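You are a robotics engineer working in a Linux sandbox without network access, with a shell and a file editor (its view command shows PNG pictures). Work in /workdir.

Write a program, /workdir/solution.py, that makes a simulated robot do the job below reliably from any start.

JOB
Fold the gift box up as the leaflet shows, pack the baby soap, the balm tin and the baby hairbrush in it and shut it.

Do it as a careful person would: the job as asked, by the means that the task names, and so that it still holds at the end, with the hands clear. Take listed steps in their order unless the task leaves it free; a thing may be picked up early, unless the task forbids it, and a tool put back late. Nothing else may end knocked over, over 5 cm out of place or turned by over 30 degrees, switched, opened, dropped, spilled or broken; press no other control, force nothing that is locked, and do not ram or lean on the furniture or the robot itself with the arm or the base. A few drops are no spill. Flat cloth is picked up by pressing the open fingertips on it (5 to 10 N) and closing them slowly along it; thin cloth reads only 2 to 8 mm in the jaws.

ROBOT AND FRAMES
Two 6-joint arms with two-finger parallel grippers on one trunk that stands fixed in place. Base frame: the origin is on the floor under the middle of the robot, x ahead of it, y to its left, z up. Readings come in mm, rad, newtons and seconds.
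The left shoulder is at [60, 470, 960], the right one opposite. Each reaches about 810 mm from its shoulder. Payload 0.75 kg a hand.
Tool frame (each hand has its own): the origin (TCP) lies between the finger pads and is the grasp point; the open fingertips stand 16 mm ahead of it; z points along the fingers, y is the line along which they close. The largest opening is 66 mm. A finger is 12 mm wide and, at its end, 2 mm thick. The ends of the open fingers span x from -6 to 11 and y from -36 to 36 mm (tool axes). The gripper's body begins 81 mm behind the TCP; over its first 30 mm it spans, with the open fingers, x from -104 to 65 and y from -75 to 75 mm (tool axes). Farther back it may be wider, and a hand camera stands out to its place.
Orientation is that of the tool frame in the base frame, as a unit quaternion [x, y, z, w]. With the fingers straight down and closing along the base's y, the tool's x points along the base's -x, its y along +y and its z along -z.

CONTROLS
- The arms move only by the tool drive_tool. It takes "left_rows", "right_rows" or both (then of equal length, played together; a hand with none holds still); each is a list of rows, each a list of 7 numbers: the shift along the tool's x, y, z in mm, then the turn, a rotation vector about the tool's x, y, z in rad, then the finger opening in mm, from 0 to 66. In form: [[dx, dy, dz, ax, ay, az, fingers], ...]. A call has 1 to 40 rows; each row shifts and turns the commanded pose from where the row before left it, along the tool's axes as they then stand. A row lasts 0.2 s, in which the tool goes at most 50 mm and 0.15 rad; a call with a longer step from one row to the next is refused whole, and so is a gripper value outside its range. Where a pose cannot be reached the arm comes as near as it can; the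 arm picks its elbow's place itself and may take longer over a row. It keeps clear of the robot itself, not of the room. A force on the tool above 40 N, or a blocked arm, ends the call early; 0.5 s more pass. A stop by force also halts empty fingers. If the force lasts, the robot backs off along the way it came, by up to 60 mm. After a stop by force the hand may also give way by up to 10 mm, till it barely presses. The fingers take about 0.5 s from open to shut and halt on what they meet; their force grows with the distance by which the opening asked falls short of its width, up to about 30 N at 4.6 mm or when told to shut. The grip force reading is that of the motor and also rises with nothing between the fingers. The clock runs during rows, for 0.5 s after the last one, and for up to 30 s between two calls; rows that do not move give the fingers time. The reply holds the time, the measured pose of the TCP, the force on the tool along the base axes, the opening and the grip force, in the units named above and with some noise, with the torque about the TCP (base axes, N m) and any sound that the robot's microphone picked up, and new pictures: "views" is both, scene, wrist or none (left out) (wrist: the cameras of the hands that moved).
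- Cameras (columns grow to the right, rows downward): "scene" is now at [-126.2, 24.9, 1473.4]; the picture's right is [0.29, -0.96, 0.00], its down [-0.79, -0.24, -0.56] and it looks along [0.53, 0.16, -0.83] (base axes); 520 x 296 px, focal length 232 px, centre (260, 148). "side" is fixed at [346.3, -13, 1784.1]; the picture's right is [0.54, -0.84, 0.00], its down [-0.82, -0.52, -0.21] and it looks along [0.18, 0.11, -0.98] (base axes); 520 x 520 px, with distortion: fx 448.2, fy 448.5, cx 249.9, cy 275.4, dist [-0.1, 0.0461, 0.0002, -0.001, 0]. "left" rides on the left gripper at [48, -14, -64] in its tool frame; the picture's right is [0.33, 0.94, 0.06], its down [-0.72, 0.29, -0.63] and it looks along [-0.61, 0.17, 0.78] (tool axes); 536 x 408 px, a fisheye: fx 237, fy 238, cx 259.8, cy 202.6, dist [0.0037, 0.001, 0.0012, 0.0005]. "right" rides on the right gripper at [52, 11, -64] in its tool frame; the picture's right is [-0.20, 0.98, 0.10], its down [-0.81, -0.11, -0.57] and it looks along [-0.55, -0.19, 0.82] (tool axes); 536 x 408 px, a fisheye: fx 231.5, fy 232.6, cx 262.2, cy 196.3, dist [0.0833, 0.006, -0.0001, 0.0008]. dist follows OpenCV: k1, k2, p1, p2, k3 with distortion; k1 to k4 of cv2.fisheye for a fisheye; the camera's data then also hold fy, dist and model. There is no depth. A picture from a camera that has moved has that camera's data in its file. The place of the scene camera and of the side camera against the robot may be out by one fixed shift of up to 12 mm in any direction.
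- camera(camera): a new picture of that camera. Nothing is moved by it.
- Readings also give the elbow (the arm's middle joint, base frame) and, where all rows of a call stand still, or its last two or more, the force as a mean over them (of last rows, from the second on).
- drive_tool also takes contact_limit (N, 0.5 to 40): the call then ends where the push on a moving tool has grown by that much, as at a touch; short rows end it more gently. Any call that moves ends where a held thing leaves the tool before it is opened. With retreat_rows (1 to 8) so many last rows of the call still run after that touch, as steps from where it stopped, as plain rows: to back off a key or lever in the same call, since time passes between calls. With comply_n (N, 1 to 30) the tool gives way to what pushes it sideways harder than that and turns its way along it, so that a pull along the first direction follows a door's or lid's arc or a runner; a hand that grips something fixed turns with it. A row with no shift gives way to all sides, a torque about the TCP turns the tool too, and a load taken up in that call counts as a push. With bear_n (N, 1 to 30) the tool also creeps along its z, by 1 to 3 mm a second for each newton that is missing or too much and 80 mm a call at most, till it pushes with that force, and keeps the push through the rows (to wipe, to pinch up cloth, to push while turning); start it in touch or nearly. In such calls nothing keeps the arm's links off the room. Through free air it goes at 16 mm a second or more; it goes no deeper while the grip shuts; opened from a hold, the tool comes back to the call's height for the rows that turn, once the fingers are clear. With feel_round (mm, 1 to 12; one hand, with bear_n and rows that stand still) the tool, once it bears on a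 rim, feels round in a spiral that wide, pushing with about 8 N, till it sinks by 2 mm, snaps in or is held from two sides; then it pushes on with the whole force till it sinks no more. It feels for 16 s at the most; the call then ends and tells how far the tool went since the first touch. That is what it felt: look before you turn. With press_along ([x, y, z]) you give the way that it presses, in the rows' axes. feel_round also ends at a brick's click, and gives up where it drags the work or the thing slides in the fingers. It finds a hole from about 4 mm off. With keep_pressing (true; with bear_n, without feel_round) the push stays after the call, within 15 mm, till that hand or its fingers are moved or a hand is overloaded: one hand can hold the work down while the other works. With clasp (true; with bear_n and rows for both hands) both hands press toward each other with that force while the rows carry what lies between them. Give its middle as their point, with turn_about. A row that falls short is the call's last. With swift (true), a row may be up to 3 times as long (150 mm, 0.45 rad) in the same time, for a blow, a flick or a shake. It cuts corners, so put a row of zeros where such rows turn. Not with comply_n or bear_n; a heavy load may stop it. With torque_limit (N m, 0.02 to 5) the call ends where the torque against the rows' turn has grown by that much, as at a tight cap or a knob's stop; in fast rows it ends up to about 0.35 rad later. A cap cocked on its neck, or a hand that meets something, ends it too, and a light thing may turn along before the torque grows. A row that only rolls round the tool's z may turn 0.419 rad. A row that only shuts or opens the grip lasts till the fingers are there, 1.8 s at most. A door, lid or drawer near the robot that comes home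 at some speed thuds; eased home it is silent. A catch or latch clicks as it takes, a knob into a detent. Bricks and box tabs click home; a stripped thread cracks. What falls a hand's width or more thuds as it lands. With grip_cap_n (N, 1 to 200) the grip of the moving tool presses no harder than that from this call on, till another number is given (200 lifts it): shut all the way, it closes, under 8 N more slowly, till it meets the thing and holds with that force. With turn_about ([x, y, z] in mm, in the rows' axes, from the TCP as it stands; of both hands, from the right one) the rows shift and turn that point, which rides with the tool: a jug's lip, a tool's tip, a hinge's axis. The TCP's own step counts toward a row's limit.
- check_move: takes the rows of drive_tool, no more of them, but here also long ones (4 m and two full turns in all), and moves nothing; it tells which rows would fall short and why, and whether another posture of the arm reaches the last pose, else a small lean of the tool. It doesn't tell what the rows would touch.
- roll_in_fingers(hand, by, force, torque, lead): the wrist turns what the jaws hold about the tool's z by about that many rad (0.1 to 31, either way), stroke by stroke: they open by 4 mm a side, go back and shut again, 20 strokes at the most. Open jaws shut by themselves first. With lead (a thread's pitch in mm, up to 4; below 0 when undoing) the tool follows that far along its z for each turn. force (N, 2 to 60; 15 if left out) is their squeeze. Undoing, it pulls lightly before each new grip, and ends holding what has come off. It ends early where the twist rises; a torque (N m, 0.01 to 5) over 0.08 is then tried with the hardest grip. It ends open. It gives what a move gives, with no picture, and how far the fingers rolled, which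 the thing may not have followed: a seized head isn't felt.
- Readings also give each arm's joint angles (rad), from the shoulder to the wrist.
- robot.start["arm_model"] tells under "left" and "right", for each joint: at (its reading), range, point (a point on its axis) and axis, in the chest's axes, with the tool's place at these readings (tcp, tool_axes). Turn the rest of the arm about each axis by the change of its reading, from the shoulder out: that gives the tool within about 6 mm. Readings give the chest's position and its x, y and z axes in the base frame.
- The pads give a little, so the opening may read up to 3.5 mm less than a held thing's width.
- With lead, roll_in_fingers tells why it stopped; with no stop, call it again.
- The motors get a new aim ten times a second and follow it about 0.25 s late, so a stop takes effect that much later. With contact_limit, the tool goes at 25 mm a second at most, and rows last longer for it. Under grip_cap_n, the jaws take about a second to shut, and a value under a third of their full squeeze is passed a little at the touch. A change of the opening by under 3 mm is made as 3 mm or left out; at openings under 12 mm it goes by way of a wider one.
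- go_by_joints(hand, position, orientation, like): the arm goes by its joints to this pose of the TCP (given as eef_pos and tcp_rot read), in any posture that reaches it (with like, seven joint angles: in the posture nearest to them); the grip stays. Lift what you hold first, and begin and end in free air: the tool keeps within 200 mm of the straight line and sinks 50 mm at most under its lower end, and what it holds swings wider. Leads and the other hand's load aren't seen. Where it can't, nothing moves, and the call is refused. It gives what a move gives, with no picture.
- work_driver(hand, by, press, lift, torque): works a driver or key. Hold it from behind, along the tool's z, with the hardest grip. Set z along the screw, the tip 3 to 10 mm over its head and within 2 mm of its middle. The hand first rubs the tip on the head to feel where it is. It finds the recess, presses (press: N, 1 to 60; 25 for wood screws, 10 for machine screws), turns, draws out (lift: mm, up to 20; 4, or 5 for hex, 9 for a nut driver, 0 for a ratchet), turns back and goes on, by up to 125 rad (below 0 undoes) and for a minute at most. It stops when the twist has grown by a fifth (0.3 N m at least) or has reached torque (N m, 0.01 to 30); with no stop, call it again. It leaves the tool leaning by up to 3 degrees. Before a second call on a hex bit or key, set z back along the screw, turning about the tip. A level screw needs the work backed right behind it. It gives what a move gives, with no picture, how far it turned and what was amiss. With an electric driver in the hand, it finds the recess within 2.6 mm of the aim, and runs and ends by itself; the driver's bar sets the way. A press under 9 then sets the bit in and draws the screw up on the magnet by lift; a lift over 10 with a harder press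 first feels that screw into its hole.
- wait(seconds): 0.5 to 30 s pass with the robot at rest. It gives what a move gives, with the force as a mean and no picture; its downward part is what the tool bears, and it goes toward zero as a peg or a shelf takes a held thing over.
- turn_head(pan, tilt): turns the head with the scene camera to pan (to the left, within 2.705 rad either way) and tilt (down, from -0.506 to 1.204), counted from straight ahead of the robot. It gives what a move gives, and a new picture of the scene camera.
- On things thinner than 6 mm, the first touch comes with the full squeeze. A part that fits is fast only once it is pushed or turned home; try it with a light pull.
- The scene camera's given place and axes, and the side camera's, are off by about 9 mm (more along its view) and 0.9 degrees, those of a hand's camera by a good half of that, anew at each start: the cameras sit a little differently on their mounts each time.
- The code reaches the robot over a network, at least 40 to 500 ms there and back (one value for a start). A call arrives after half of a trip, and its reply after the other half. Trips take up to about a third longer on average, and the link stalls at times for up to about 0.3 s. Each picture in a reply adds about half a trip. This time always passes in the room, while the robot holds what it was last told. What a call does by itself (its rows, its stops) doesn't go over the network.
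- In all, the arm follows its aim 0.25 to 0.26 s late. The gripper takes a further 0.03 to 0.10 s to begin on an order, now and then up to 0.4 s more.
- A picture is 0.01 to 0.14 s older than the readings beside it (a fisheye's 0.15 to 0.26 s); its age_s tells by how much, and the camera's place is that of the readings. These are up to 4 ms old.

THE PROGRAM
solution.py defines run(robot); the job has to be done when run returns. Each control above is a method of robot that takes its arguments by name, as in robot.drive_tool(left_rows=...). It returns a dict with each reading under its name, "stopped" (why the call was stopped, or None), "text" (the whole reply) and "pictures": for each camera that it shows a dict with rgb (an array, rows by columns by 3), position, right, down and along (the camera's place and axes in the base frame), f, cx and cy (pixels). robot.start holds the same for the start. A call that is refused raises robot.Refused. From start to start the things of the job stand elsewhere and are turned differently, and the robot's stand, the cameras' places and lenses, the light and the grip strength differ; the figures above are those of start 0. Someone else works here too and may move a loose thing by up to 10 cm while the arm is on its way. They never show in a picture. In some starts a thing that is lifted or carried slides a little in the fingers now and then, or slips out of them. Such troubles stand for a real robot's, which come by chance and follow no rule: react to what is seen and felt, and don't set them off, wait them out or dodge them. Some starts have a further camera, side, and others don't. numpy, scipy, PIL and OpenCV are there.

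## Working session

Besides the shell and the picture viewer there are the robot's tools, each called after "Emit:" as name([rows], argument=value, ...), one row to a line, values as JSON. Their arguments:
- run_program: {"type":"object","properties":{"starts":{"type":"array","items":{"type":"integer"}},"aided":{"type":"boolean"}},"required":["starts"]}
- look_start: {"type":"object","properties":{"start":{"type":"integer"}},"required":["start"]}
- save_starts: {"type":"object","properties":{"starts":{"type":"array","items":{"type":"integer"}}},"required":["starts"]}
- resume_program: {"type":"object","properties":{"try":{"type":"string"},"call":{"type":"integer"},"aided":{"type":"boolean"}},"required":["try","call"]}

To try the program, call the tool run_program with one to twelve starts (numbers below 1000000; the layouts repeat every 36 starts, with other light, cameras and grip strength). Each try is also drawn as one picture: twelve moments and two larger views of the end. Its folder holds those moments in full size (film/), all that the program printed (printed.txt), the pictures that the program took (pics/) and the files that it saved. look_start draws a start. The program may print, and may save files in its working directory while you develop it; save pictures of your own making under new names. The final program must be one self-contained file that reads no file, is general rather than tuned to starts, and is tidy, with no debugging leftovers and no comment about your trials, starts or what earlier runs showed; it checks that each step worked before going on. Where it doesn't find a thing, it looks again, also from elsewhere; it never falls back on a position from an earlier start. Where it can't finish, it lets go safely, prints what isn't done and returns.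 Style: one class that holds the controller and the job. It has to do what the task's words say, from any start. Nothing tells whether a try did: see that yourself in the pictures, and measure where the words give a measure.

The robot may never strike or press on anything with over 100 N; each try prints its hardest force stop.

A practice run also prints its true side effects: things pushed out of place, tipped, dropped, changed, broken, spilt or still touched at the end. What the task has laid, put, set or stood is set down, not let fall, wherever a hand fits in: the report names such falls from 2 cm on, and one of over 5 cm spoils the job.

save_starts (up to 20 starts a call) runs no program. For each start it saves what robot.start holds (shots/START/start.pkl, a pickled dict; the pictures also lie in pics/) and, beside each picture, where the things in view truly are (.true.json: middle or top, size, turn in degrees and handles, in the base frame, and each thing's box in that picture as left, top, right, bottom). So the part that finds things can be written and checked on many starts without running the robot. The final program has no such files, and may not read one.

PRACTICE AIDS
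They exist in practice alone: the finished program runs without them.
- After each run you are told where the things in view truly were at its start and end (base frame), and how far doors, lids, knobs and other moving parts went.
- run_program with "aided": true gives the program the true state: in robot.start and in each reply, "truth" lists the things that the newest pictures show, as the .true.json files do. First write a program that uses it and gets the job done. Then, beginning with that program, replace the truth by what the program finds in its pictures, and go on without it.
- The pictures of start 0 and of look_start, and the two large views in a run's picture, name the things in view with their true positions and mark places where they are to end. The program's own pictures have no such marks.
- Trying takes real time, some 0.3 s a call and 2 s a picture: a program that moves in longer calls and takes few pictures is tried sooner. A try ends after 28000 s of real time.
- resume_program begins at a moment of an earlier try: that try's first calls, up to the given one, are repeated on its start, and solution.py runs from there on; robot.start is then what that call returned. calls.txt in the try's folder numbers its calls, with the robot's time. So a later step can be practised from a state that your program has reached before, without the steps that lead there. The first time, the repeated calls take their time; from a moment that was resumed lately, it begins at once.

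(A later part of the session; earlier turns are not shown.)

Emit:
run_program(starts=[324,325,326,327,328,329,330,331,332,333,334,335])

```text
start 324: the program ran to its end; ended at 2967 s after 1139 calls; force stops 0; side effects: none; picture: runs/116_start324/film.png
truly, at the start (base frame, mm): gift box middle [522.0, 224.0, 741.0], turned -8.0 degrees; baby soap middle [442.0, -89.0, 751.0], turned 162.0 degrees; gift box inside top [522.0, 225.0, 742.0], turned -8.0 degrees; balm tin middle [439.0, -16.0, 750.0], turned -110.0 degrees; baby hairbrush middle [566.0, -224.0, 749.0], turned 98.0 degrees; gift box left side middle [412.0, 239.0, 741.0], turned to 0.0 degrees (shut 90.0, open 0.0); gift box left front ear middle [396.0, 122.0, 741.0], turned to -0.0 degrees (shut 90.0, open 0.0); gift box left back ear middle [428.0, 353.0, 741.0], turned to 0.0 degrees (shut 90.0, open 0.0); gift box front wall middle [506.0, 108.0, 741.0], turned to -0.0 degrees (shut 90.0, open 0.0); gift box wall top middle [503.0, 81.0, 741.0], turned to -0.0 degrees (shut 90.0, open 0.0); gift box inner wall middle [499.0, 54.0, 741.0], turned to 0.0 degrees (shut 90.0, open 0.0); gift box back wall middle [538.0, 339.0, 741.0], turned to -0.0 degrees (shut 90.0, open 0.0); gift box right side middle [632.0, 209.0, 741.0], turned to 0.0 degrees (shut 90.0, open 0.0); gift box left lid wing middle [453.0, 466.0, 741.0], turned to 0.0 degrees (shut 90.0, open 0.0); gift box right front ear middle [616.0, 92.0, 741.0], turned to -0.0 degrees (shut 90.0, open 0.0); gift box lid middle [553.0, 449.0, 741.0], turned to 0.0 degrees (shut 90.0, open 0.0)
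truly, at the end (base frame, mm): gift box middle [496.0, -20.0, 741.0], turned 2.0 degrees; baby soap middle [467.0, 22.0, 754.0], turned 3.0 degrees; gift box inside top [496.0, -18.0, 742.0], turned 2.0 degrees; balm tin middle [536.0, -11.0, 753.0], turned 172.0 degrees; baby hairbrush middle [490.0, -66.0, 752.0], turned -2.0 degrees
truly, parts that move: gift box left side turns from 90 (shut) to 0 (open) degrees: 0 at the start, 0 to 159.5 on the way, 89.6 at the end; gift box left front ear turns from 90 (shut) to 0 (open) degrees: -0 at the start, -73.6 to 166.7 on the way, 89.6 at the end; gift box left back ear turns from 90 (shut) to 0 (open) degrees: 0 at the start, -73.6 to 166.4 on the way, 89.6 at the end; gift box front wall turns from 90 (shut) to 0 (open) degrees: -0 at the start, -0.1 to 91.3 on the way, 89.4 at the end; gift box wall top turns from 90 (shut) to 0 (open) degrees: -0 at the start, -0.6 to 97.7 on the way, 89 at the end; gift box inner wall turns from 90 (shut) to 0 (open) degrees: 0 at the start, -0.2 to 108.8 on the way, 90.2 at the end; gift box back wall turns from 90 (shut) to 0 (open) degrees: -0 at the start, -0.1 to 91.1 on the way, 87.6 at the end; gift box right side turns from 90 (shut) to 0 (open) degrees: 0 at the start, 0 to 158.6 on the way, 89.6 at the end
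The box is folded, packed and shut.

start 325: the program ran to its end; ended at 2855 s after 1147 calls; force stops 0; side effects: none; picture: runs/116_start325/film.png
truly, at the start (base frame, mm): gift box middle [514.0, 229.0, 744.0], turned 2.0 degrees; baby soap middle [423.0, -15.0, 753.0], turned -74.0 degrees; gift box inside top [514.0, 230.0, 745.0], turned 2.0 degrees; balm tin middle [344.0, 0.0, 752.0], turned -46.0 degrees; baby hairbrush middle [570.0, -155.0, 752.0], turned 33.0 degrees; gift box left side middle [403.0, 225.0, 744.0], turned to 0.0 degrees (shut 90.0, open 0.0); gift box left front ear middle [407.0, 107.0, 744.0], turned to -0.0 degrees (shut 90.0, open 0.0); gift box left back ear middle [399.0, 340.0, 744.0], turned to 0.0 degrees (shut 90.0, open 0.0); gift box inner wall middle [520.0, 57.0, 744.0], turned to 0.0 degrees (shut 90.0, open 0.0); gift box wall top middle [519.0, 85.0, 744.0], turned to -0.0 degrees (shut 90.0, open 0.0); gift box front wall middle [518.0, 112.0, 744.0], turned to -0.0 degrees (shut 90.0, open 0.0); gift box back wall middle [510.0, 345.0, 744.0], turned to -0.0 degrees (shut 90.0, open 0.0); gift box left lid wing middle [405.0, 456.0, 744.0], turned to 0.0 degrees (shut 90.0, open 0.0); gift box right side middle [625.0, 232.0, 744.0], turned to 0.0 degrees (shut 90.0, open 0.0); gift box lid middle [507.0, 456.0, 744.0], turned to 0.0 degrees (shut 90.0, open 0.0); gift box right front ear middle [629.0, 115.0, 744.0], turned to -0.0 degrees (shut 90.0, open 0.0)
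truly, at the end (base frame, mm): gift box middle [435.0, 2.0, 744.0], turned -11.0 degrees; baby soap middle [402.0, -28.0, 756.0], turned 168.0 degrees; balm tin middle [421.0, 46.0, 755.0], turned -44.0 degrees; baby hairbrush middle [484.0, -8.0, 755.0], turned 76.0 degrees
truly, parts that move: gift box left side turns from 90 (shut) to 0 (open) degrees: 0 at the start, 0 to 158.6 on the way, 89.6 at the end; gift box left front ear turns from 90 (shut) to 0 (open) degrees: -0 at the start, -70.8 to 172 on the way, 89.6 at the end; gift box left back ear turns from 90 (shut) to 0 (open) degrees: 0 at the start, -70.8 to 165.2 on the way, 89.4 at the end; gift box inner wall turns from 90 (shut) to 0 (open) degrees: 0 at the start, 0 to 109.9 on the way, 89.4 at the end; gift box wall top turns from 90 (shut) to 0 (open) degrees: -0 at the start, -0.5 to 97 on the way, 89.7 at the end; gift box front wall turns from 90 (shut) to 0 (open) degrees: -0 at the start, -0.1 to 91.3 on the way, 89.4 at the end; gift box back wall turns from 90 (shut) to 0 (open) degrees: -0 at the start, -0 to 90.5 on the way, 87.8 at the end; gift box left lid wing turns from 90 (shut) to 0 (open) degrees: 0 at the start, 0 to 167.4 on the way, 94.9 at the end
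The box is folded, packed and shut.

start 326: the program ran to its end; ended at 2962 s after 1229 calls; force stops 1, the hardest at 40 N; side effects: none; picture: runs/116_start326/film.png
truly, at the start (base frame, mm): gift box middle [236.0, 357.0, 750.0], turned 3.0 degrees; baby soap middle [406.0, -70.0, 759.0], turned 87.0 degrees; gift box inside top [235.0, 358.0, 751.0], turned 3.0 degrees; balm tin middle [359.0, 114.0, 758.0], turned 8.0 degrees; baby hairbrush middle [505.0, 53.0, 758.0], turned -86.0 degrees; gift box inner wall middle [244.0, 185.0, 750.0], turned to 0.0 degrees (shut 90.0, open 0.0); gift box right back ear middle [340.0, 478.0, 750.0], turned to 0.0 degrees (shut 90.0, open 0.0); gift box wall top middle [243.0, 213.0, 750.0], turned to -0.0 degrees (shut 90.0, open 0.0); gift box back wall middle [230.0, 473.0, 750.0], turned to -0.0 degrees (shut 90.0, open 0.0); gift box right side middle [347.0, 362.0, 750.0], turned to 0.0 degrees (shut 90.0, open 0.0); gift box front wall middle [241.0, 240.0, 750.0], turned to -0.0 degrees (shut 90.0, open 0.0); gift box right lid wing middle [325.0, 592.0, 750.0], turned to 0.0 degrees (shut 90.0, open 0.0); gift box right front ear middle [352.0, 245.0, 750.0], turned to -0.0 degrees (shut 90.0, open 0.0); gift box lid middle [224.0, 584.0, 750.0], turned to 0.0 degrees (shut 90.0, open 0.0); leaflet middle [603.0, 370.0, 881.0], turned -95.0 degrees; gift box left lid wing middle [123.0, 582.0, 750.0], turned to 0.0 degrees (shut 90.0, open 0.0)
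truly, at the end (base frame, mm): gift box middle [452.0, -97.0, 750.0], turned 16.0 degrees; baby soap middle [433.0, -136.0, 762.0], turned -164.0 degrees; gift box inside top [452.0, -95.0, 751.0], turned 16.0 degrees; balm tin middle [406.0, -68.0, 761.0], turned 147.0 degrees; baby hairbrush middle [497.0, -68.0, 761.0], turned -77.0 degrees; gift box left front ear middle [422.0, -198.0, 775.0], turned to 89.6 degrees (shut 90.0, open 0.0); leaflet middle [603.0, 370.0, 881.0], turned -95.0 degrees; gift box wall top middle [477.0, -182.0, 799.0], turned to 87.0 degrees (shut 90.0, open 0.0); gift box front wall middle [478.0, -185.0, 775.0], turned to 89.4 degrees (shut 90.0, open 0.0); gift box left side middle [369.0, -121.0, 775.0], turned to 89.6 degrees (shut 90.0, open 0.0); gift box inner wall middle [476.0, -178.0, 775.0], turned to 92.1 degrees (shut 90.0, open 0.0); gift box left lid wing middle [374.0, -115.0, 776.0], turned to 95.4 degrees (shut 90.0, open 0.0); gift box lid flap middle [474.0, -174.0, 772.0], turned to 85.1 degrees (shut 90.0, open 0.0)
truly, parts that move: gift box inner wall turns from 90 (shut) to 0 (open) degrees: 0 at the start, -0.3 to 110 on the way, 92.1 at the end; gift box right back ear turns from 90 (shut) to 0 (open) degrees: 0 at the start, -77.1 to 171.4 on the way, 89.6 at the end; gift box wall top turns from 90 (shut) to 0 (open) degrees: -0 at the start, -0.2 to 97.6 on the way, 87 at the end; gift box back wall turns from 90 (shut) to 0 (open) degrees: -0 at the start, -0 to 91.3 on the way, 87.6 at the end; gift box right side turns from 90 (shut) to 0 (open) degrees: 0 at the start, 0 to 160.7 on the way, 89.6 at the end; gift box front wall turns from 90 (shut) to 0 (open) degrees: -0 at the start, -0.1 to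 92.1 on the way, 89.4 at the end; gift box right lid wing turns from 90 (shut) to 0 (open) degrees: 0 at the start, 0 to 170.3 on the way, 96 at the end; gift box right front ear turns from 90 (shut) to 0 (open) degrees: -0 at the start, -77.2 to 169.5 on the way, 89.6 at the end
Setback: stopped in row 20 (right hand): the arm was blocked; the commanded pose is now the measured one
Setback: a finger is caught
Setback: a finger is caught
Setback: stopped in row 6 (left hand): the force on the tool passed its limit at 40 N 
The box is folded, packed and shut.

start 327: the program ran to its end; ended at 2919 s after 1168 calls; force stops 0; side effects: none; picture: runs/116_start327/film.png
truly, at the start (base frame, mm): gift box middle [487.0, 36.0, 740.0], turned -6.0 degrees; baby soap middle [311.0, -304.0, 749.0], turned -60.0 degrees; gift box inside top [487.0, 37.0, 741.0], turned -6.0 degrees; balm tin middle [305.0, -159.0, 749.0], turned -95.0 degrees; baby hairbrush middle [569.0, -261.0, 748.0], turned -168.0 degrees; gift box left side middle [376.0, 47.0, 740.0], turned to 0.0 degrees (shut 90.0, open 0.0); gift box inner wall middle [470.0, -135.0, 740.0], turned to 0.0 degrees (shut 90.0, open 0.0); gift box left front ear middle [365.0, -70.0, 740.0], turned to -0.0 degrees (shut 90.0, open 0.0); gift box left back ear middle [388.0, 162.0, 740.0], turned to 0.0 degrees (shut 90.0, open 0.0); gift box wall top middle [472.0, -108.0, 740.0], turned to -0.0 degrees (shut 90.0, open 0.0); gift box front wall middle [475.0, -80.0, 740.0], turned to -0.0 degrees (shut 90.0, open 0.0); gift box back wall middle [498.0, 151.0, 740.0], turned to -0.0 degrees (shut 90.0, open 0.0); gift box right front ear middle [585.0, -92.0, 740.0], turned to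 -0.0 degrees (shut 90.0, open 0.0); gift box left lid wing middle [409.0, 275.0, 740.0], turned to 0.0 degrees (shut 90.0, open 0.0); gift box lid middle [510.0, 262.0, 740.0], turned to 0.0 degrees (shut 90.0, open 0.0); gift box right side middle [597.0, 24.0, 740.0], turned to 0.0 degrees (shut 90.0, open 0.0)
truly, at the end (base frame, mm): gift box middle [412.0, -13.0, 740.0], turned -15.0 degrees; baby soap middle [385.0, 30.0, 752.0], turned -105.0 degrees; gift box inside top [412.0, -11.0, 741.0], turned -15.0 degrees; balm tin middle [460.0, 20.0, 752.0], turned -12.0 degrees; baby hairbrush middle [393.0, -53.0, 752.0], turned -16.0 degrees
truly, parts that move: gift box left side turns from 90 (shut) to 0 (open) degrees: 0 at the start, 0 to 160.3 on the way, 89.6 at the end; gift box inner wall turns from 90 (shut) to 0 (open) degrees: 0 at the start, 0 to 109.9 on the way, 89.3 at the end; gift box left front ear turns from 90 (shut) to 0 (open) degrees: -0 at the start, -76.1 to 169.1 on the way, 89.6 at the end; gift box left back ear turns from 90 (shut) to 0 (open) degrees: 0 at the start, -76 to 165 on the way, 89.4 at the end; gift box wall top turns from 90 (shut) to 0 (open) degrees: -0 at the start, -0.1 to 98 on the way, 89.9 at the end; gift box front wall turns from 90 (shut) to 0 (open) degrees: -0 at the start, -0.1 to 91.3 on the way, 89.4 at the end; gift box back wall turns from 90 (shut) to 0 (open) degrees: -0 at the start, -0 to 90.9 on the way, 87.7 at the end; gift box right front ear turns from 90 (shut) to 0 (open) degrees: -0 at the start, -77.9 to 169.1 on the way, 89.6 at the end
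The box is folded, packed and shut.

start 328: the program ran to its end; ended at 2774 s after 1111 calls; force stops 0; side effects: none; picture: runs/116_start328/film.png
truly, at the start (base frame, mm): gift box middle [519.0, 183.0, 745.0], turned -4.0 degrees; baby soap middle [393.0, -56.0, 755.0], turned -100.0 degrees; gift box inside top [519.0, 184.0, 747.0], turned -4.0 degrees; balm tin middle [338.0, -164.0, 754.0], turned 52.0 degrees; baby hairbrush middle [471.0, -284.0, 754.0], turned 104.0 degrees; gift box left side middle [408.0, 191.0, 745.0], turned to 0.0 degrees (shut 90.0, open 0.0); gift box left front ear middle [399.0, 74.0, 745.0], turned to -0.0 degrees (shut 90.0, open 0.0); gift box left back ear middle [417.0, 307.0, 745.0], turned to 0.0 degrees (shut 90.0, open 0.0); gift box front wall middle [510.0, 67.0, 745.0], turned to -0.0 degrees (shut 90.0, open 0.0); gift box wall top middle [508.0, 39.0, 745.0], turned to -0.0 degrees (shut 90.0, open 0.0); gift box inner wall middle [506.0, 12.0, 745.0], turned to 0.0 degrees (shut 90.0, open 0.0); gift box back wall middle [528.0, 299.0, 745.0], turned to -0.0 degrees (shut 90.0, open 0.0); gift box right side middle [630.0, 174.0, 745.0], turned to 0.0 degrees (shut 90.0, open 0.0); gift box left lid wing middle [436.0, 420.0, 745.0], turned to 0.0 degrees (shut 90.0, open 0.0); gift box right front ear middle [621.0, 57.0, 745.0], turned to -0.0 degrees (shut 90.0, open 0.0); gift box right back ear middle [639.0, 290.0, 745.0], turned to 0.0 degrees (shut 90.0, open 0.0)
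truly, at the end (base frame, mm): gift box middle [463.0, -55.0, 745.0], turned 1.0 degrees; baby soap middle [439.0, -86.0, 758.0], turned 1.0 degrees; gift box inside top [463.0, -53.0, 747.0], turned 1.0 degrees; balm tin middle [507.0, -45.0, 757.0], turned -21.0 degrees; baby hairbrush middle [468.0, 5.0, 757.0], turned 3.0 degrees; gift box left front ear middle [407.0, -144.0, 770.0], turned to 89.6 degrees (shut 90.0, open 0.0); gift box wall top middle [464.0, -143.0, 794.0], turned to 87.5 degrees (shut 90.0, open 0.0)
truly, parts that move: gift box left side turns from 90 (shut) to 0 (open) degrees: 0 at the start, 0 to 158.6 on the way, 89.6 at the end; gift box left front ear turns from 90 (shut) to 0 (open) degrees: -0 at the start, -70.2 to 168.3 on the way, 89.6 at the end; gift box left back ear turns from 90 (shut) to 0 (open) degrees: 0 at the start, -70.2 to 163.2 on the way, 89.5 at the end; gift box front wall turns from 90 (shut) to 0 (open) degrees: -0 at the start, -0.1 to 92.6 on the way, 89.4 at the end; gift box wall top turns from 90 (shut) to 0 (open) degrees: -0 at the start, -0.2 to 97.7 on the way, 87.5 at the end; gift box inner wall turns from 90 (shut) to 0 (open) degrees: 0 at the start, 0 to 111.1 on the way, 91.6 at the end; gift box back wall turns from 90 (shut) to 0 (open) degrees: -0 at the start, -0 to 91.3 on the way, 87.6 at the end; gift box right side turns from 90 (shut) to 0 (open) degrees: 0 at the start, 0 to 159.9 on the way, 89.6 at the end
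The box is folded, packed and shut.

start 329: the program ran to its end; ended at 3426 s after 1473 calls; force stops 1, the hardest at 40 N; side effects: none; picture: runs/116_start329/film.png
truly, at the start (base frame, mm): gift box middle [298.0, 101.0, 736.0], turned 25.0 degrees; baby soap middle [567.0, -121.0, 745.0], turned 147.0 degrees; gift box inside top [297.0, 102.0, 737.0], turned 25.0 degrees; balm tin middle [562.0, -212.0, 745.0], turned -131.0 degrees; baby hairbrush middle [603.0, 46.0, 744.0], turned 82.0 degrees; gift box right side middle [399.0, 148.0, 736.0], turned to 0.0 degrees (shut 90.0, open 0.0); gift box right back ear middle [349.0, 252.0, 736.0], turned to 0.0 degrees (shut 90.0, open 0.0); gift box right front ear middle [448.0, 41.0, 736.0], turned to -0.0 degrees (shut 90.0, open 0.0); gift box back wall middle [249.0, 206.0, 736.0], turned to -0.0 degrees (shut 90.0, open 0.0); gift box front wall middle [347.0, -5.0, 736.0], turned to -0.0 degrees (shut 90.0, open 0.0); gift box wall top middle [359.0, -30.0, 736.0], turned to -0.0 degrees (shut 90.0, open 0.0); leaflet middle [449.0, 415.0, 867.0], turned -48.0 degrees; gift box inner wall middle [371.0, -55.0, 736.0], turned to 0.0 degrees (shut 90.0, open 0.0); gift box left front ear middle [247.0, -53.0, 736.0], turned to -0.0 degrees (shut 90.0, open 0.0); gift box left side middle [197.0, 53.0, 736.0], turned to 0.0 degrees (shut 90.0, open 0.0); gift box right lid wing middle [292.0, 352.0, 736.0], turned to 0.0 degrees (shut 90.0, open 0.0)
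truly, at the end (base frame, mm): gift box middle [419.0, -103.0, 787.0], turned 20.0 degrees; baby soap middle [648.0, -288.0, 745.0], turned -134.0 degrees; gift box inside top [418.0, -101.0, 788.0], turned 20.0 degrees; balm tin middle [564.0, -366.0, 745.0], turned -40.0 degrees; baby hairbrush middle [328.0, -15.0, 747.0], turned -140.0 degrees; leaflet middle [449.0, 415.0, 867.0], turned -48.0 degrees; gift box left front ear middle [386.0, -179.0, 856.0], turned to 89.6 degrees (shut 90.0, open 0.0); gift box wall top middle [435.0, -147.0, 877.0], turned to 88.6 degrees (shut 90.0, open 0.0); gift box front wall middle [440.0, -162.0, 859.0], turned to 89.4 degrees (shut 90.0, open 0.0); gift box inner wall middle [438.0, -156.0, 855.0], turned to 90.6 degrees (shut 90.0, open 0.0); gift box lid flap middle [315.0, 185.0, 754.0], turned to 63.1 degrees (shut 90.0, open 0.0); gift box left side middle [334.0, -120.0, 808.0], turned to 91.6 degrees (shut 90.0, open 0.0); gift box right front ear middle [493.0, -140.0, 857.0], turned to 89.6 degrees (shut 90.0, open 0.0)
truly, parts that move: gift box right side turns from 90 (shut) to 0 (open) degrees: 0 at the start, 0 to 160.2 on the way, 89.6 at the end; gift box right back ear turns from 90 (shut) to 0 (open) degrees: 0 at the start, -75.8 to 172 on the way, 97.9 at the end; gift box right front ear turns from 90 (shut) to 0 (open) degrees: -0 at the start, -75.8 to 164.8 on the way, 89.6 at the end; gift box back wall turns from 90 (shut) to 0 (open) degrees: -0 at the start, -0 to 90.4 on the way, 34.3 at the end; gift box front wall turns from 90 (shut) to 0 (open) degrees: -0 at the start, -0.1 to 92.3 on the way, 89.4 at the end; gift box wall top turns from 90 (shut) to 0 (open) degrees: -0 at the start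, -0.1 to 97.9 on the way, 88.6 at the end; gift box inner wall turns from 90 (shut) to 0 (open) degrees: 0 at the start, 0 to 99.9 on the way, 90.6 at the end; gift box left front ear turns from 90 (shut) to 0 (open) degrees: -0 at the start, -71.7 to 162.7 on the way, 89.6 at the end
ut of reach
Setback: the brush is out of reach
Setback: the brush is out of reach
Setback: the brush is out of reach
Setback: there is no room for the box
Setback: the brush is out of reach
Setback: the brush is out of reach
Setback: the brush is out of reach
Setback: the brush is out of reach
Setback: the brush is out of reach
Setback: the brush is out of reach
Setback: the brush is out of reach
Setback: the brush is out of reach
Setback: there is no room for the box
Setback: the brush is out of reach
Setback: the brush is out of reach
Setback: the brush is out of reach
Setback: the brush is out of reach
Setback: the brush is out of reach
Setback: the brush is out of reach
Setback: the brush is out of reach
Setback: the brush is out of reach
Setback: there is no room for the box
Setback: the brush is out of reach
Setback: the brush is out of reach
Setback: the brush is out of reach
Setback: the brush is out of reach
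Setback: the brush is out of reach
Setback: the brush is out of reach
Setback: the brush is out of reach
Setback: the brush is out of reach
Setback: there is no room for the box
Setback: the brush is out of reach
Setback: the brush is out of reach
Setback: the brush is out of reach
Setback: the brush is out of reach
Setback: the brush is out of reach
Setback: the brush is out of reach
Setback: the brush is out of reach
Setback: the brush is out of reach
Setback: there is no room for the box
Setback: the brush is out of reach
Setback: the brush is out of reach
Setback: the brush is out of reach
Setback: the brush is out of reach
Setback: the brush is out of reach
Setback: the brush is out of reach
Setback: the brush is out of reach
Setback: the brush is out of reach
Setback: there is no room for the box
Setback: the brush is out of reach
Setback: the brush is out of reach
Setback: the brush is out of reach
Setback: the brush is out of reach
Setback: the brush is out of reach
Setback: the brush is out of reach
Setback: the brush is out of reach
Setback: the brush is out of reach
Setback: there is no room for the box
Setback: the brush is out of reach
Setback: the brush is out of reach
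Setback: the brush is out of reach
Setback: the brush is out of reach
Setback: the brush is out of reach
Setback: the brush is out of reach
Setback: the brush is out of reach
Setback: the brush is out of reach
Setback: there is no room for the box
Giving up: could not pack the brush. Not done: packing the brush, packing the soap, packing the tin, shutting the lid.

start 330: the program ran to its end; ended at 2965 s after 1206 calls; force stops 1, the hardest at 40 N; side effects: none; picture: runs/116_start330/film.png
truly, at the start (base frame, mm): gift box middle [440.0, 76.0, 746.0], turned -24.0 degrees; baby soap middle [308.0, -125.0, 756.0], turned 122.0 degrees; gift box inside top [441.0, 77.0, 747.0], turned -24.0 degrees; balm tin middle [457.0, -188.0, 755.0], turned 37.0 degrees; baby hairbrush middle [615.0, -53.0, 754.0], turned -53.0 degrees; gift box inner wall middle [369.0, -80.0, 746.0], turned to 0.0 degrees (shut 90.0, open 0.0); gift box left back ear middle [386.0, 227.0, 746.0], turned to 0.0 degrees (shut 90.0, open 0.0); gift box wall top middle [380.0, -55.0, 746.0], turned to -0.0 degrees (shut 90.0, open 0.0); gift box left side middle [339.0, 122.0, 746.0], turned to 0.0 degrees (shut 90.0, open 0.0); gift box front wall middle [392.0, -30.0, 746.0], turned to -0.0 degrees (shut 90.0, open 0.0); gift box right front ear middle [493.0, -77.0, 746.0], turned to -0.0 degrees (shut 90.0, open 0.0); gift box back wall middle [488.0, 182.0, 746.0], turned to -0.0 degrees (shut 90.0, open 0.0); gift box left lid wing middle [443.0, 328.0, 746.0], turned to 0.0 degrees (shut 90.0, open 0.0); gift box left front ear middle [290.0, 15.0, 746.0], turned to -0.0 degrees (shut 90.0, open 0.0); gift box lid middle [533.0, 283.0, 746.0], turned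 to 0.0 degrees (shut 90.0, open 0.0); gift box right back ear middle [589.0, 136.0, 746.0], turned to 0.0 degrees (shut 90.0, open 0.0)
truly, at the end (base frame, mm): gift box middle [409.0, -18.0, 746.0], turned -10.0 degrees; baby soap middle [377.0, -45.0, 759.0], turned 170.0 degrees; gift box inside top [409.0, -17.0, 747.0], turned -10.0 degrees; balm tin middle [448.0, -28.0, 758.0], turned 74.0 degrees; baby hairbrush middle [417.0, 39.0, 757.0], turned -9.0 degrees; gift box wall top middle [394.0, -106.0, 795.0], turned to 88.8 degrees (shut 90.0, open 0.0)
truly, parts that move: gift box inner wall turns from 90 (shut) to 0 (open) degrees: 0 at the start, 0 to 109.8 on the way, 90.4 at the end; gift box left back ear turns from 90 (shut) to 0 (open) degrees: 0 at the start, -73.4 to 167.3 on the way, 89.4 at the end; gift box wall top turns from 90 (shut) to 0 (open) degrees: -0 at the start, -0.2 to 97.4 on the way, 88.8 at the end; gift box left side turns from 90 (shut) to 0 (open) degrees: 0 at the start, 0 to 159.4 on the way, 89.7 at the end; gift box front wall turns from 90 (shut) to 0 (open) degrees: -0 at the start, -0.1 to 91.3 on the way, 89.4 at the end; gift box right front ear turns from 90 (shut) to 0 (open) degrees: -0 at the start, -76.7 to 166.7 on the way, 89.6 at the end; gift box back wall turns from 90 (shut) to 0 (open) degrees: -0 at the start, -0.2 to 91.1 on the way, 87.6 at the end; gift box left lid wing turns from 90 (shut) to 0 (open) degrees: 0 at the start, 0 to 169.8 on the way, 95.4 at the end
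Setback: stopped in row 8 (right hand): the force on the tool passed its limit at 40 N 
The box is folded, packed and shut.

start 331: the program ran to its end; ended at 3043 s after 1239 calls; force stops 0; side effects: none; picture: runs/116_start331/film.png
truly, at the start (base frame, mm): gift box middle [481.0, 206.0, 731.0], turned 8.0 degrees; baby soap middle [249.0, -45.0, 741.0], turned -8.0 degrees; gift box inside top [481.0, 208.0, 733.0], turned 8.0 degrees; balm tin middle [381.0, -65.0, 741.0], turned 137.0 degrees; baby hairbrush middle [481.0, -168.0, 740.0], turned -27.0 degrees; gift box back wall middle [464.0, 321.0, 731.0], turned to -0.0 degrees (shut 90.0, open 0.0); gift box right back ear middle [574.0, 337.0, 731.0], turned to 0.0 degrees (shut 90.0, open 0.0); gift box lid middle [448.0, 431.0, 731.0], turned to 0.0 degrees (shut 90.0, open 0.0); gift box left back ear middle [354.0, 304.0, 731.0], turned to 0.0 degrees (shut 90.0, open 0.0); gift box right side middle [591.0, 222.0, 731.0], turned to 0.0 degrees (shut 90.0, open 0.0); gift box right lid wing middle [547.0, 449.0, 731.0], turned to 0.0 degrees (shut 90.0, open 0.0); gift box left side middle [371.0, 190.0, 731.0], turned to 0.0 degrees (shut 90.0, open 0.0); gift box left lid wing middle [347.0, 419.0, 731.0], turned to 0.0 degrees (shut 90.0, open 0.0); gift box left front ear middle [388.0, 73.0, 731.0], turned to -0.0 degrees (shut 90.0, open 0.0); gift box inner wall middle [506.0, 36.0, 731.0], turned to 0.0 degrees (shut 90.0, open 0.0); gift box front wall middle [498.0, 91.0, 731.0], turned to -0.0 degrees (shut 90.0, open 0.0)
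truly, at the end (base frame, mm): gift box middle [419.0, 17.0, 731.0], turned 5.0 degrees; baby soap middle [451.0, 52.0, 744.0], turned 95.0 degrees; gift box inside top [418.0, 19.0, 733.0], turned 5.0 degrees; balm tin middle [384.0, 63.0, 744.0], turned -82.0 degrees; baby hairbrush middle [424.0, -22.0, 743.0], turned -178.0 degrees
truly, parts that move: gift box back wall turns from 90 (shut) to 0 (open) degrees: -0 at the start, -0.2 to 91.3 on the way, 87.6 at the end; gift box right back ear turns from 90 (shut) to 0 (open) degrees: 0 at the start, -77.6 to 169.1 on the way, 89.4 at the end; gift box lid turns from 90 (shut) to 0 (open) degrees: 0 at the start, -1.3 to 94.6 on the way, 94.6 at the end; gift box left back ear turns from 90 (shut) to 0 (open) degrees: 0 at the start, -68.5 to 166.9 on the way, 89.4 at the end; gift box right side turns from 90 (shut) to 0 (open) degrees: 0 at the start, 0 to 160.7 on the way, 89.6 at the end; gift box right lid wing turns from 90 (shut) to 0 (open) degrees: 0 at the start, 0 to 168.6 on the way, 97.1 at the end; gift box left side turns from 90 (shut) to 0 (open) degrees: 0 at the start, 0 to 158 on the way, 89.6 at the end; gift box left lid wing turns from 90 (shut) to 0 (open) degrees: 0 at the start, 0 to 167.8 on the way, 95.1 at the end
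The box is folded, packed and shut.

start 332: the program ran to its end; ended at 2942 s after 1257 calls; force stops 0; side effects: none; picture: runs/116_start332/film.png
truly, at the start (base frame, mm): gift box middle [402.0, 373.0, 740.0], turned 13.0 degrees; baby soap middle [348.0, 19.0, 749.0], turned -55.0 degrees; gift box inside top [401.0, 375.0, 741.0], turned 13.0 degrees; balm tin middle [355.0, -60.0, 748.0], turned 56.0 degrees; baby hairbrush middle [481.0, 46.0, 748.0], turned 37.0 degrees; gift box left front ear middle [321.0, 233.0, 740.0], turned to -0.0 degrees (shut 90.0, open 0.0); gift box left side middle [294.0, 348.0, 740.0], turned to 0.0 degrees (shut 90.0, open 0.0); gift box inner wall middle [442.0, 206.0, 740.0], turned to 0.0 degrees (shut 90.0, open 0.0); gift box front wall middle [429.0, 260.0, 740.0], turned to -0.0 degrees (shut 90.0, open 0.0); gift box wall top middle [435.0, 233.0, 740.0], turned to -0.0 degrees (shut 90.0, open 0.0); gift box left back ear middle [267.0, 460.0, 740.0], turned to 0.0 degrees (shut 90.0, open 0.0); gift box back wall middle [375.0, 486.0, 740.0], turned to -0.0 degrees (shut 90.0, open 0.0); gift box right side middle [510.0, 399.0, 740.0], turned to 0.0 degrees (shut 90.0, open 0.0); gift box right front ear middle [537.0, 285.0, 740.0], turned to -0.0 degrees (shut 90.0, open 0.0); gift box right back ear middle [483.0, 512.0, 740.0], turned to 0.0 degrees (shut 90.0, open 0.0); gift box left lid wing middle [250.0, 574.0, 740.0], turned to 0.0 degrees (shut 90.0, open 0.0)
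truly, at the end (base frame, mm): gift box middle [397.0, 16.0, 740.0], turned 5.0 degrees; baby soap middle [429.0, -14.0, 752.0], turned -177.0 degrees; gift box inside top [397.0, 18.0, 741.0], turned 5.0 degrees; balm tin middle [431.0, 55.0, 751.0], turned -89.0 degrees; baby hairbrush middle [351.0, 20.0, 751.0], turned 97.0 degrees
truly, parts that move: gift box left front ear turns from 90 (shut) to 0 (open) degrees: -0 at the start, -78.2 to 172 on the way, 89.6 at the end; gift box left side turns from 90 (shut) to 0 (open) degrees: 0 at the start, 0 to 160.9 on the way, 89.6 at the end; gift box inner wall turns from 90 (shut) to 0 (open) degrees: 0 at the start, 0 to 109.8 on the way, 91.3 at the end; gift box front wall turns from 90 (shut) to 0 (open) degrees: -0 at the start, -0.1 to 91.3 on the way, 89.4 at the end; gift box wall top turns from 90 (shut) to 0 (open) degrees: -0 at the start, -0.9 to 97.4 on the way, 87.8 at the end; gift box left back ear turns from 90 (shut) to 0 (open) degrees: 0 at the start, -78.2 to 170.4 on the way, 89.6 at the end; gift box back wall turns from 90 (shut) to 0 (open) degrees: -0 at the start, -0 to 91.3 on the way, 87.6 at the end; gift box right side turns from 90 (shut) to 0 (open) degrees: 0 at the start, 0 to 160.1 on the way, 89.6 at the end
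The box is folded, packed and shut.

start 333: the program ran to its end; ended at 2903 s after 1105 calls; force stops 0; side effects: none; picture: runs/116_start333/film.png
truly, at the start (base frame, mm): gift box middle [385.0, 133.0, 747.0], turned -22.0 degrees; baby soap middle [330.0, -313.0, 756.0], turned -120.0 degrees; gift box inside top [386.0, 134.0, 748.0], turned -22.0 degrees; balm tin middle [385.0, -248.0, 756.0], turned -62.0 degrees; baby hairbrush middle [587.0, -222.0, 755.0], turned 140.0 degrees; gift box front wall middle [342.0, 25.0, 747.0], turned to -0.0 degrees (shut 90.0, open 0.0); gift box wall top middle [331.0, -1.0, 747.0], turned to -0.0 degrees (shut 90.0, open 0.0); gift box inner wall middle [321.0, -26.0, 747.0], turned to 0.0 degrees (shut 90.0, open 0.0); gift box left front ear middle [238.0, 65.0, 747.0], turned to -0.0 degrees (shut 90.0, open 0.0); gift box right front ear middle [444.0, -18.0, 747.0], turned to -0.0 degrees (shut 90.0, open 0.0); gift box left side middle [282.0, 174.0, 747.0], turned to 0.0 degrees (shut 90.0, open 0.0); gift box right side middle [488.0, 91.0, 747.0], turned to 0.0 degrees (shut 90.0, open 0.0); gift box back wall middle [428.0, 241.0, 747.0], turned to -0.0 degrees (shut 90.0, open 0.0); gift box left back ear middle [325.0, 282.0, 747.0], turned to 0.0 degrees (shut 90.0, open 0.0); gift box right back ear middle [531.0, 199.0, 747.0], turned to 0.0 degrees (shut 90.0, open 0.0); gift box lid middle [470.0, 344.0, 747.0], turned to 0.0 degrees (shut 90.0, open 0.0)
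truly, at the end (base frame, mm): gift box middle [424.0, 22.0, 747.0], turned 2.0 degrees; baby soap middle [388.0, 53.0, 759.0], turned -91.0 degrees; gift box inside top [423.0, 24.0, 748.0], turned 2.0 degrees; balm tin middle [460.0, 63.0, 759.0], turned -120.0 degrees; baby hairbrush middle [418.0, -19.0, 758.0], turned -1.0 degrees
truly, parts that move: gift box front wall turns from 90 (shut) to 0 (open) degrees: -0 at the start, -0.1 to 92.9 on the way, 89.4 at the end; gift box wall top turns from 90 (shut) to 0 (open) degrees: -0 at the start, -0.1 to 97.3 on the way, 90 at the end; gift box inner wall turns from 90 (shut) to 0 (open) degrees: 0 at the start, 0 to 110.7 on the way, 89.2 at the end; gift box left front ear turns from 90 (shut) to 0 (open) degrees: -0 at the start, -72.9 to 172 on the way, 89.6 at the end; gift box right front ear turns from 90 (shut) to 0 (open) degrees: -0 at the start, -76.1 to 170.6 on the way, 89.6 at the end; gift box left side turns from 90 (shut) to 0 (open) degrees: 0 at the start, 0 to 159.3 on the way, 89.6 at the end; gift box right side turns from 90 (shut) to 0 (open) degrees: 0 at the start, 0 to 160.3 on the way, 90.1 at the end; gift box back wall turns from 90 (shut) to 0 (open) degrees: -0 at the start, -0 to 91.1 on the way, 87.6 at the end
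The box is folded, packed and shut.

start 334: the program ran to its end; ended at 2939 s after 1245 calls; force stops 0; side effects: none; picture: runs/116_start334/film.png
truly, at the start (base frame, mm): gift box middle [457.0, 162.0, 734.0], turned -33.0 degrees; baby soap middle [398.0, -198.0, 743.0], turned -48.0 degrees; gift box inside top [458.0, 163.0, 735.0], turned -33.0 degrees; balm tin middle [308.0, -98.0, 743.0], turned -126.0 degrees; baby hairbrush middle [631.0, -112.0, 742.0], turned -50.0 degrees; gift box left front ear middle [300.0, 125.0, 734.0], turned to -0.0 degrees (shut 90.0, open 0.0); gift box left side middle [364.0, 223.0, 734.0], turned to 0.0 degrees (shut 90.0, open 0.0); gift box inner wall middle [363.0, 19.0, 734.0], turned to 0.0 degrees (shut 90.0, open 0.0); gift box front wall middle [393.0, 65.0, 734.0], turned to -0.0 degrees (shut 90.0, open 0.0); gift box wall top middle [378.0, 41.0, 734.0], turned to -0.0 degrees (shut 90.0, open 0.0); gift box right front ear middle [485.0, 3.0, 734.0], turned to -0.0 degrees (shut 90.0, open 0.0); gift box left back ear middle [428.0, 320.0, 734.0], turned to 0.0 degrees (shut 90.0, open 0.0); gift box back wall middle [521.0, 259.0, 734.0], turned to -0.0 degrees (shut 90.0, open 0.0); gift box right side middle [550.0, 101.0, 734.0], turned to 0.0 degrees (shut 90.0, open 0.0); gift box right back ear middle [613.0, 198.0, 734.0], turned to 0.0 degrees (shut 90.0, open 0.0); gift box left lid wing middle [499.0, 410.0, 734.0], turned to 0.0 degrees (shut 90.0, open 0.0)
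truly, at the end (base frame, mm): gift box middle [434.0, 10.0, 734.0], turned -12.0 degrees; baby soap middle [468.0, -16.0, 746.0], turned 78.0 degrees; baby hairbrush middle [387.0, 21.0, 746.0], turned 80.0 degrees
truly, parts that move: gift box left front ear turns from 90 (shut) to 0 (open) degrees: -0 at the start, -72.8 to 171.2 on the way, 89.6 at the end; gift box left side turns from 90 (shut) to 0 (open) degrees: 0 at the start, 0 to 159.3 on the way, 89.6 at the end; gift box inner wall turns from 90 (shut) to 0 (open) degrees: 0 at the start, 0 to 101.5 on the way, 89.2 at the end; gift box front wall turns from 90 (shut) to 0 (open) degrees: -0 at the start, -0.1 to 92.9 on the way, 89.4 at the end; gift box wall top turns from 90 (shut) to 0 (open) degrees: -0 at the start, -0.1 to 98.1 on the way, 90 at the end; gift box right front ear turns from 90 (shut) to 0 (open) degrees: -0 at the start, -77.7 to 169.4 on the way, 89.6 at the end; gift box left back ear turns from 90 (shut) to 0 (open) degrees: 0 at the start, -72.8 to 164.9 on the way, 89.4 at the end; gift box back wall turns from 90 (shut) to 0 (open) degrees: -0 at the start, -0.1 to 90.5 on the way, 87.6 at the end
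The box is folded, packed and shut.

start 335: the program ran to its end; ended at 2426 s after 911 calls; force stops 0; side effects: none; picture: runs/116_start335/film.png
truly, at the start (base frame, mm): gift box middle [388.0, 321.0, 745.0], turned 29.0 degrees; baby soap middle [290.0, 43.0, 755.0], turned 77.0 degrees; gift box inside top [387.0, 323.0, 746.0], turned 29.0 degrees; balm tin middle [286.0, -54.0, 755.0], turned -76.0 degrees; baby hairbrush middle [575.0, 79.0, 753.0], turned 2.0 degrees; gift box right back ear middle [428.0, 476.0, 745.0], turned to 0.0 degrees (shut 90.0, open 0.0); gift box back wall middle [331.0, 423.0, 745.0], turned to -0.0 degrees (shut 90.0, open 0.0); gift box right side middle [485.0, 376.0, 745.0], turned to 0.0 degrees (shut 90.0, open 0.0); gift box right lid wing middle [364.0, 572.0, 745.0], turned to 0.0 degrees (shut 90.0, open 0.0); gift box lid middle [277.0, 520.0, 745.0], turned to 0.0 degrees (shut 90.0, open 0.0); gift box left back ear middle [235.0, 368.0, 745.0], turned to 0.0 degrees (shut 90.0, open 0.0); gift box left side middle [291.0, 267.0, 745.0], turned to 0.0 degrees (shut 90.0, open 0.0); gift box left front ear middle [348.0, 165.0, 745.0], turned to -0.0 degrees (shut 90.0, open 0.0); gift box front wall middle [445.0, 220.0, 745.0], turned to -0.0 degrees (shut 90.0, open 0.0); gift box right front ear middle [542.0, 273.0, 745.0], turned to -0.0 degrees (shut 90.0, open 0.0); gift box left lid wing middle [187.0, 473.0, 745.0], turned to 0.0 degrees (shut 90.0, open 0.0)
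truly, at the end (base frame, mm): gift box middle [429.0, 33.0, 745.0], turned 15.0 degrees; baby soap middle [446.0, -273.0, 755.0], turned 180.0 degrees; gift box inside top [428.0, 35.0, 747.0], turned 15.0 degrees; balm tin middle [326.0, -294.0, 755.0], turned -163.0 degrees; baby hairbrush middle [603.0, -234.0, 754.0], turned 44.0 degrees; gift box lid flap middle [342.0, 356.0, 745.0], turned to 0.0 degrees (shut 90.0, open 0.0); gift box left lid wing middle [271.0, 230.0, 745.0], turned to 0.1 degrees (shut 90.0, open 0.0); gift box lid middle [369.0, 253.0, 745.0], turned to -0.0 degrees (shut 90.0, open 0.0); gift box right lid wing middle [466.0, 282.0, 745.0], turned to 0.1 degrees (shut 90.0, open 0.0)
truly, parts that move: gift box right back ear turns from 90 (shut) to 0 (open) degrees: 0 at the start, -71.3 to 166.1 on the way, 89.4 at the end; gift box back wall turns from 90 (shut) to 0 (open) degrees: -0 at the start, -0.2 to 0.2 on the way, -0 at the end; gift box right side turns from 90 (shut) to 0 (open) degrees: 0 at the start, 0 to 159.1 on the way, 89.8 at the end; gift box right lid wing turns from 90 (shut) to 0 (open) degrees: 0 at the start, 0 to 0.1 on the way, 0.1 at the end; gift box lid turns from 90 (shut) to 0 (open) degrees: 0 at the start, 0 to 0.1 on the way, -0 at the end; gift box left back ear turns from 90 (shut) to 0 (open) degrees: 0 at the start, -64.8 to 171.9 on the way, 94.8 at the end; gift box left side turns from 90 (shut) to 0 (open) degrees: 0 at the start, 0 to 157.1 on the way, 89.8 at the end; gift box left front ear turns from 90 (shut) to 0 (open) degrees: -0 at the start, -64.8 to 172 on the way, 89.3 at the end
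Setback: the card jams
Setback: the card jams
Setback: the card jams
Setback: the card jams
Giving up: could not roll the inner wall in. Not done: folding the walls, folding the wings and the flap, packing the brush, packing the soap, packing the tin, shutting the lid.
```

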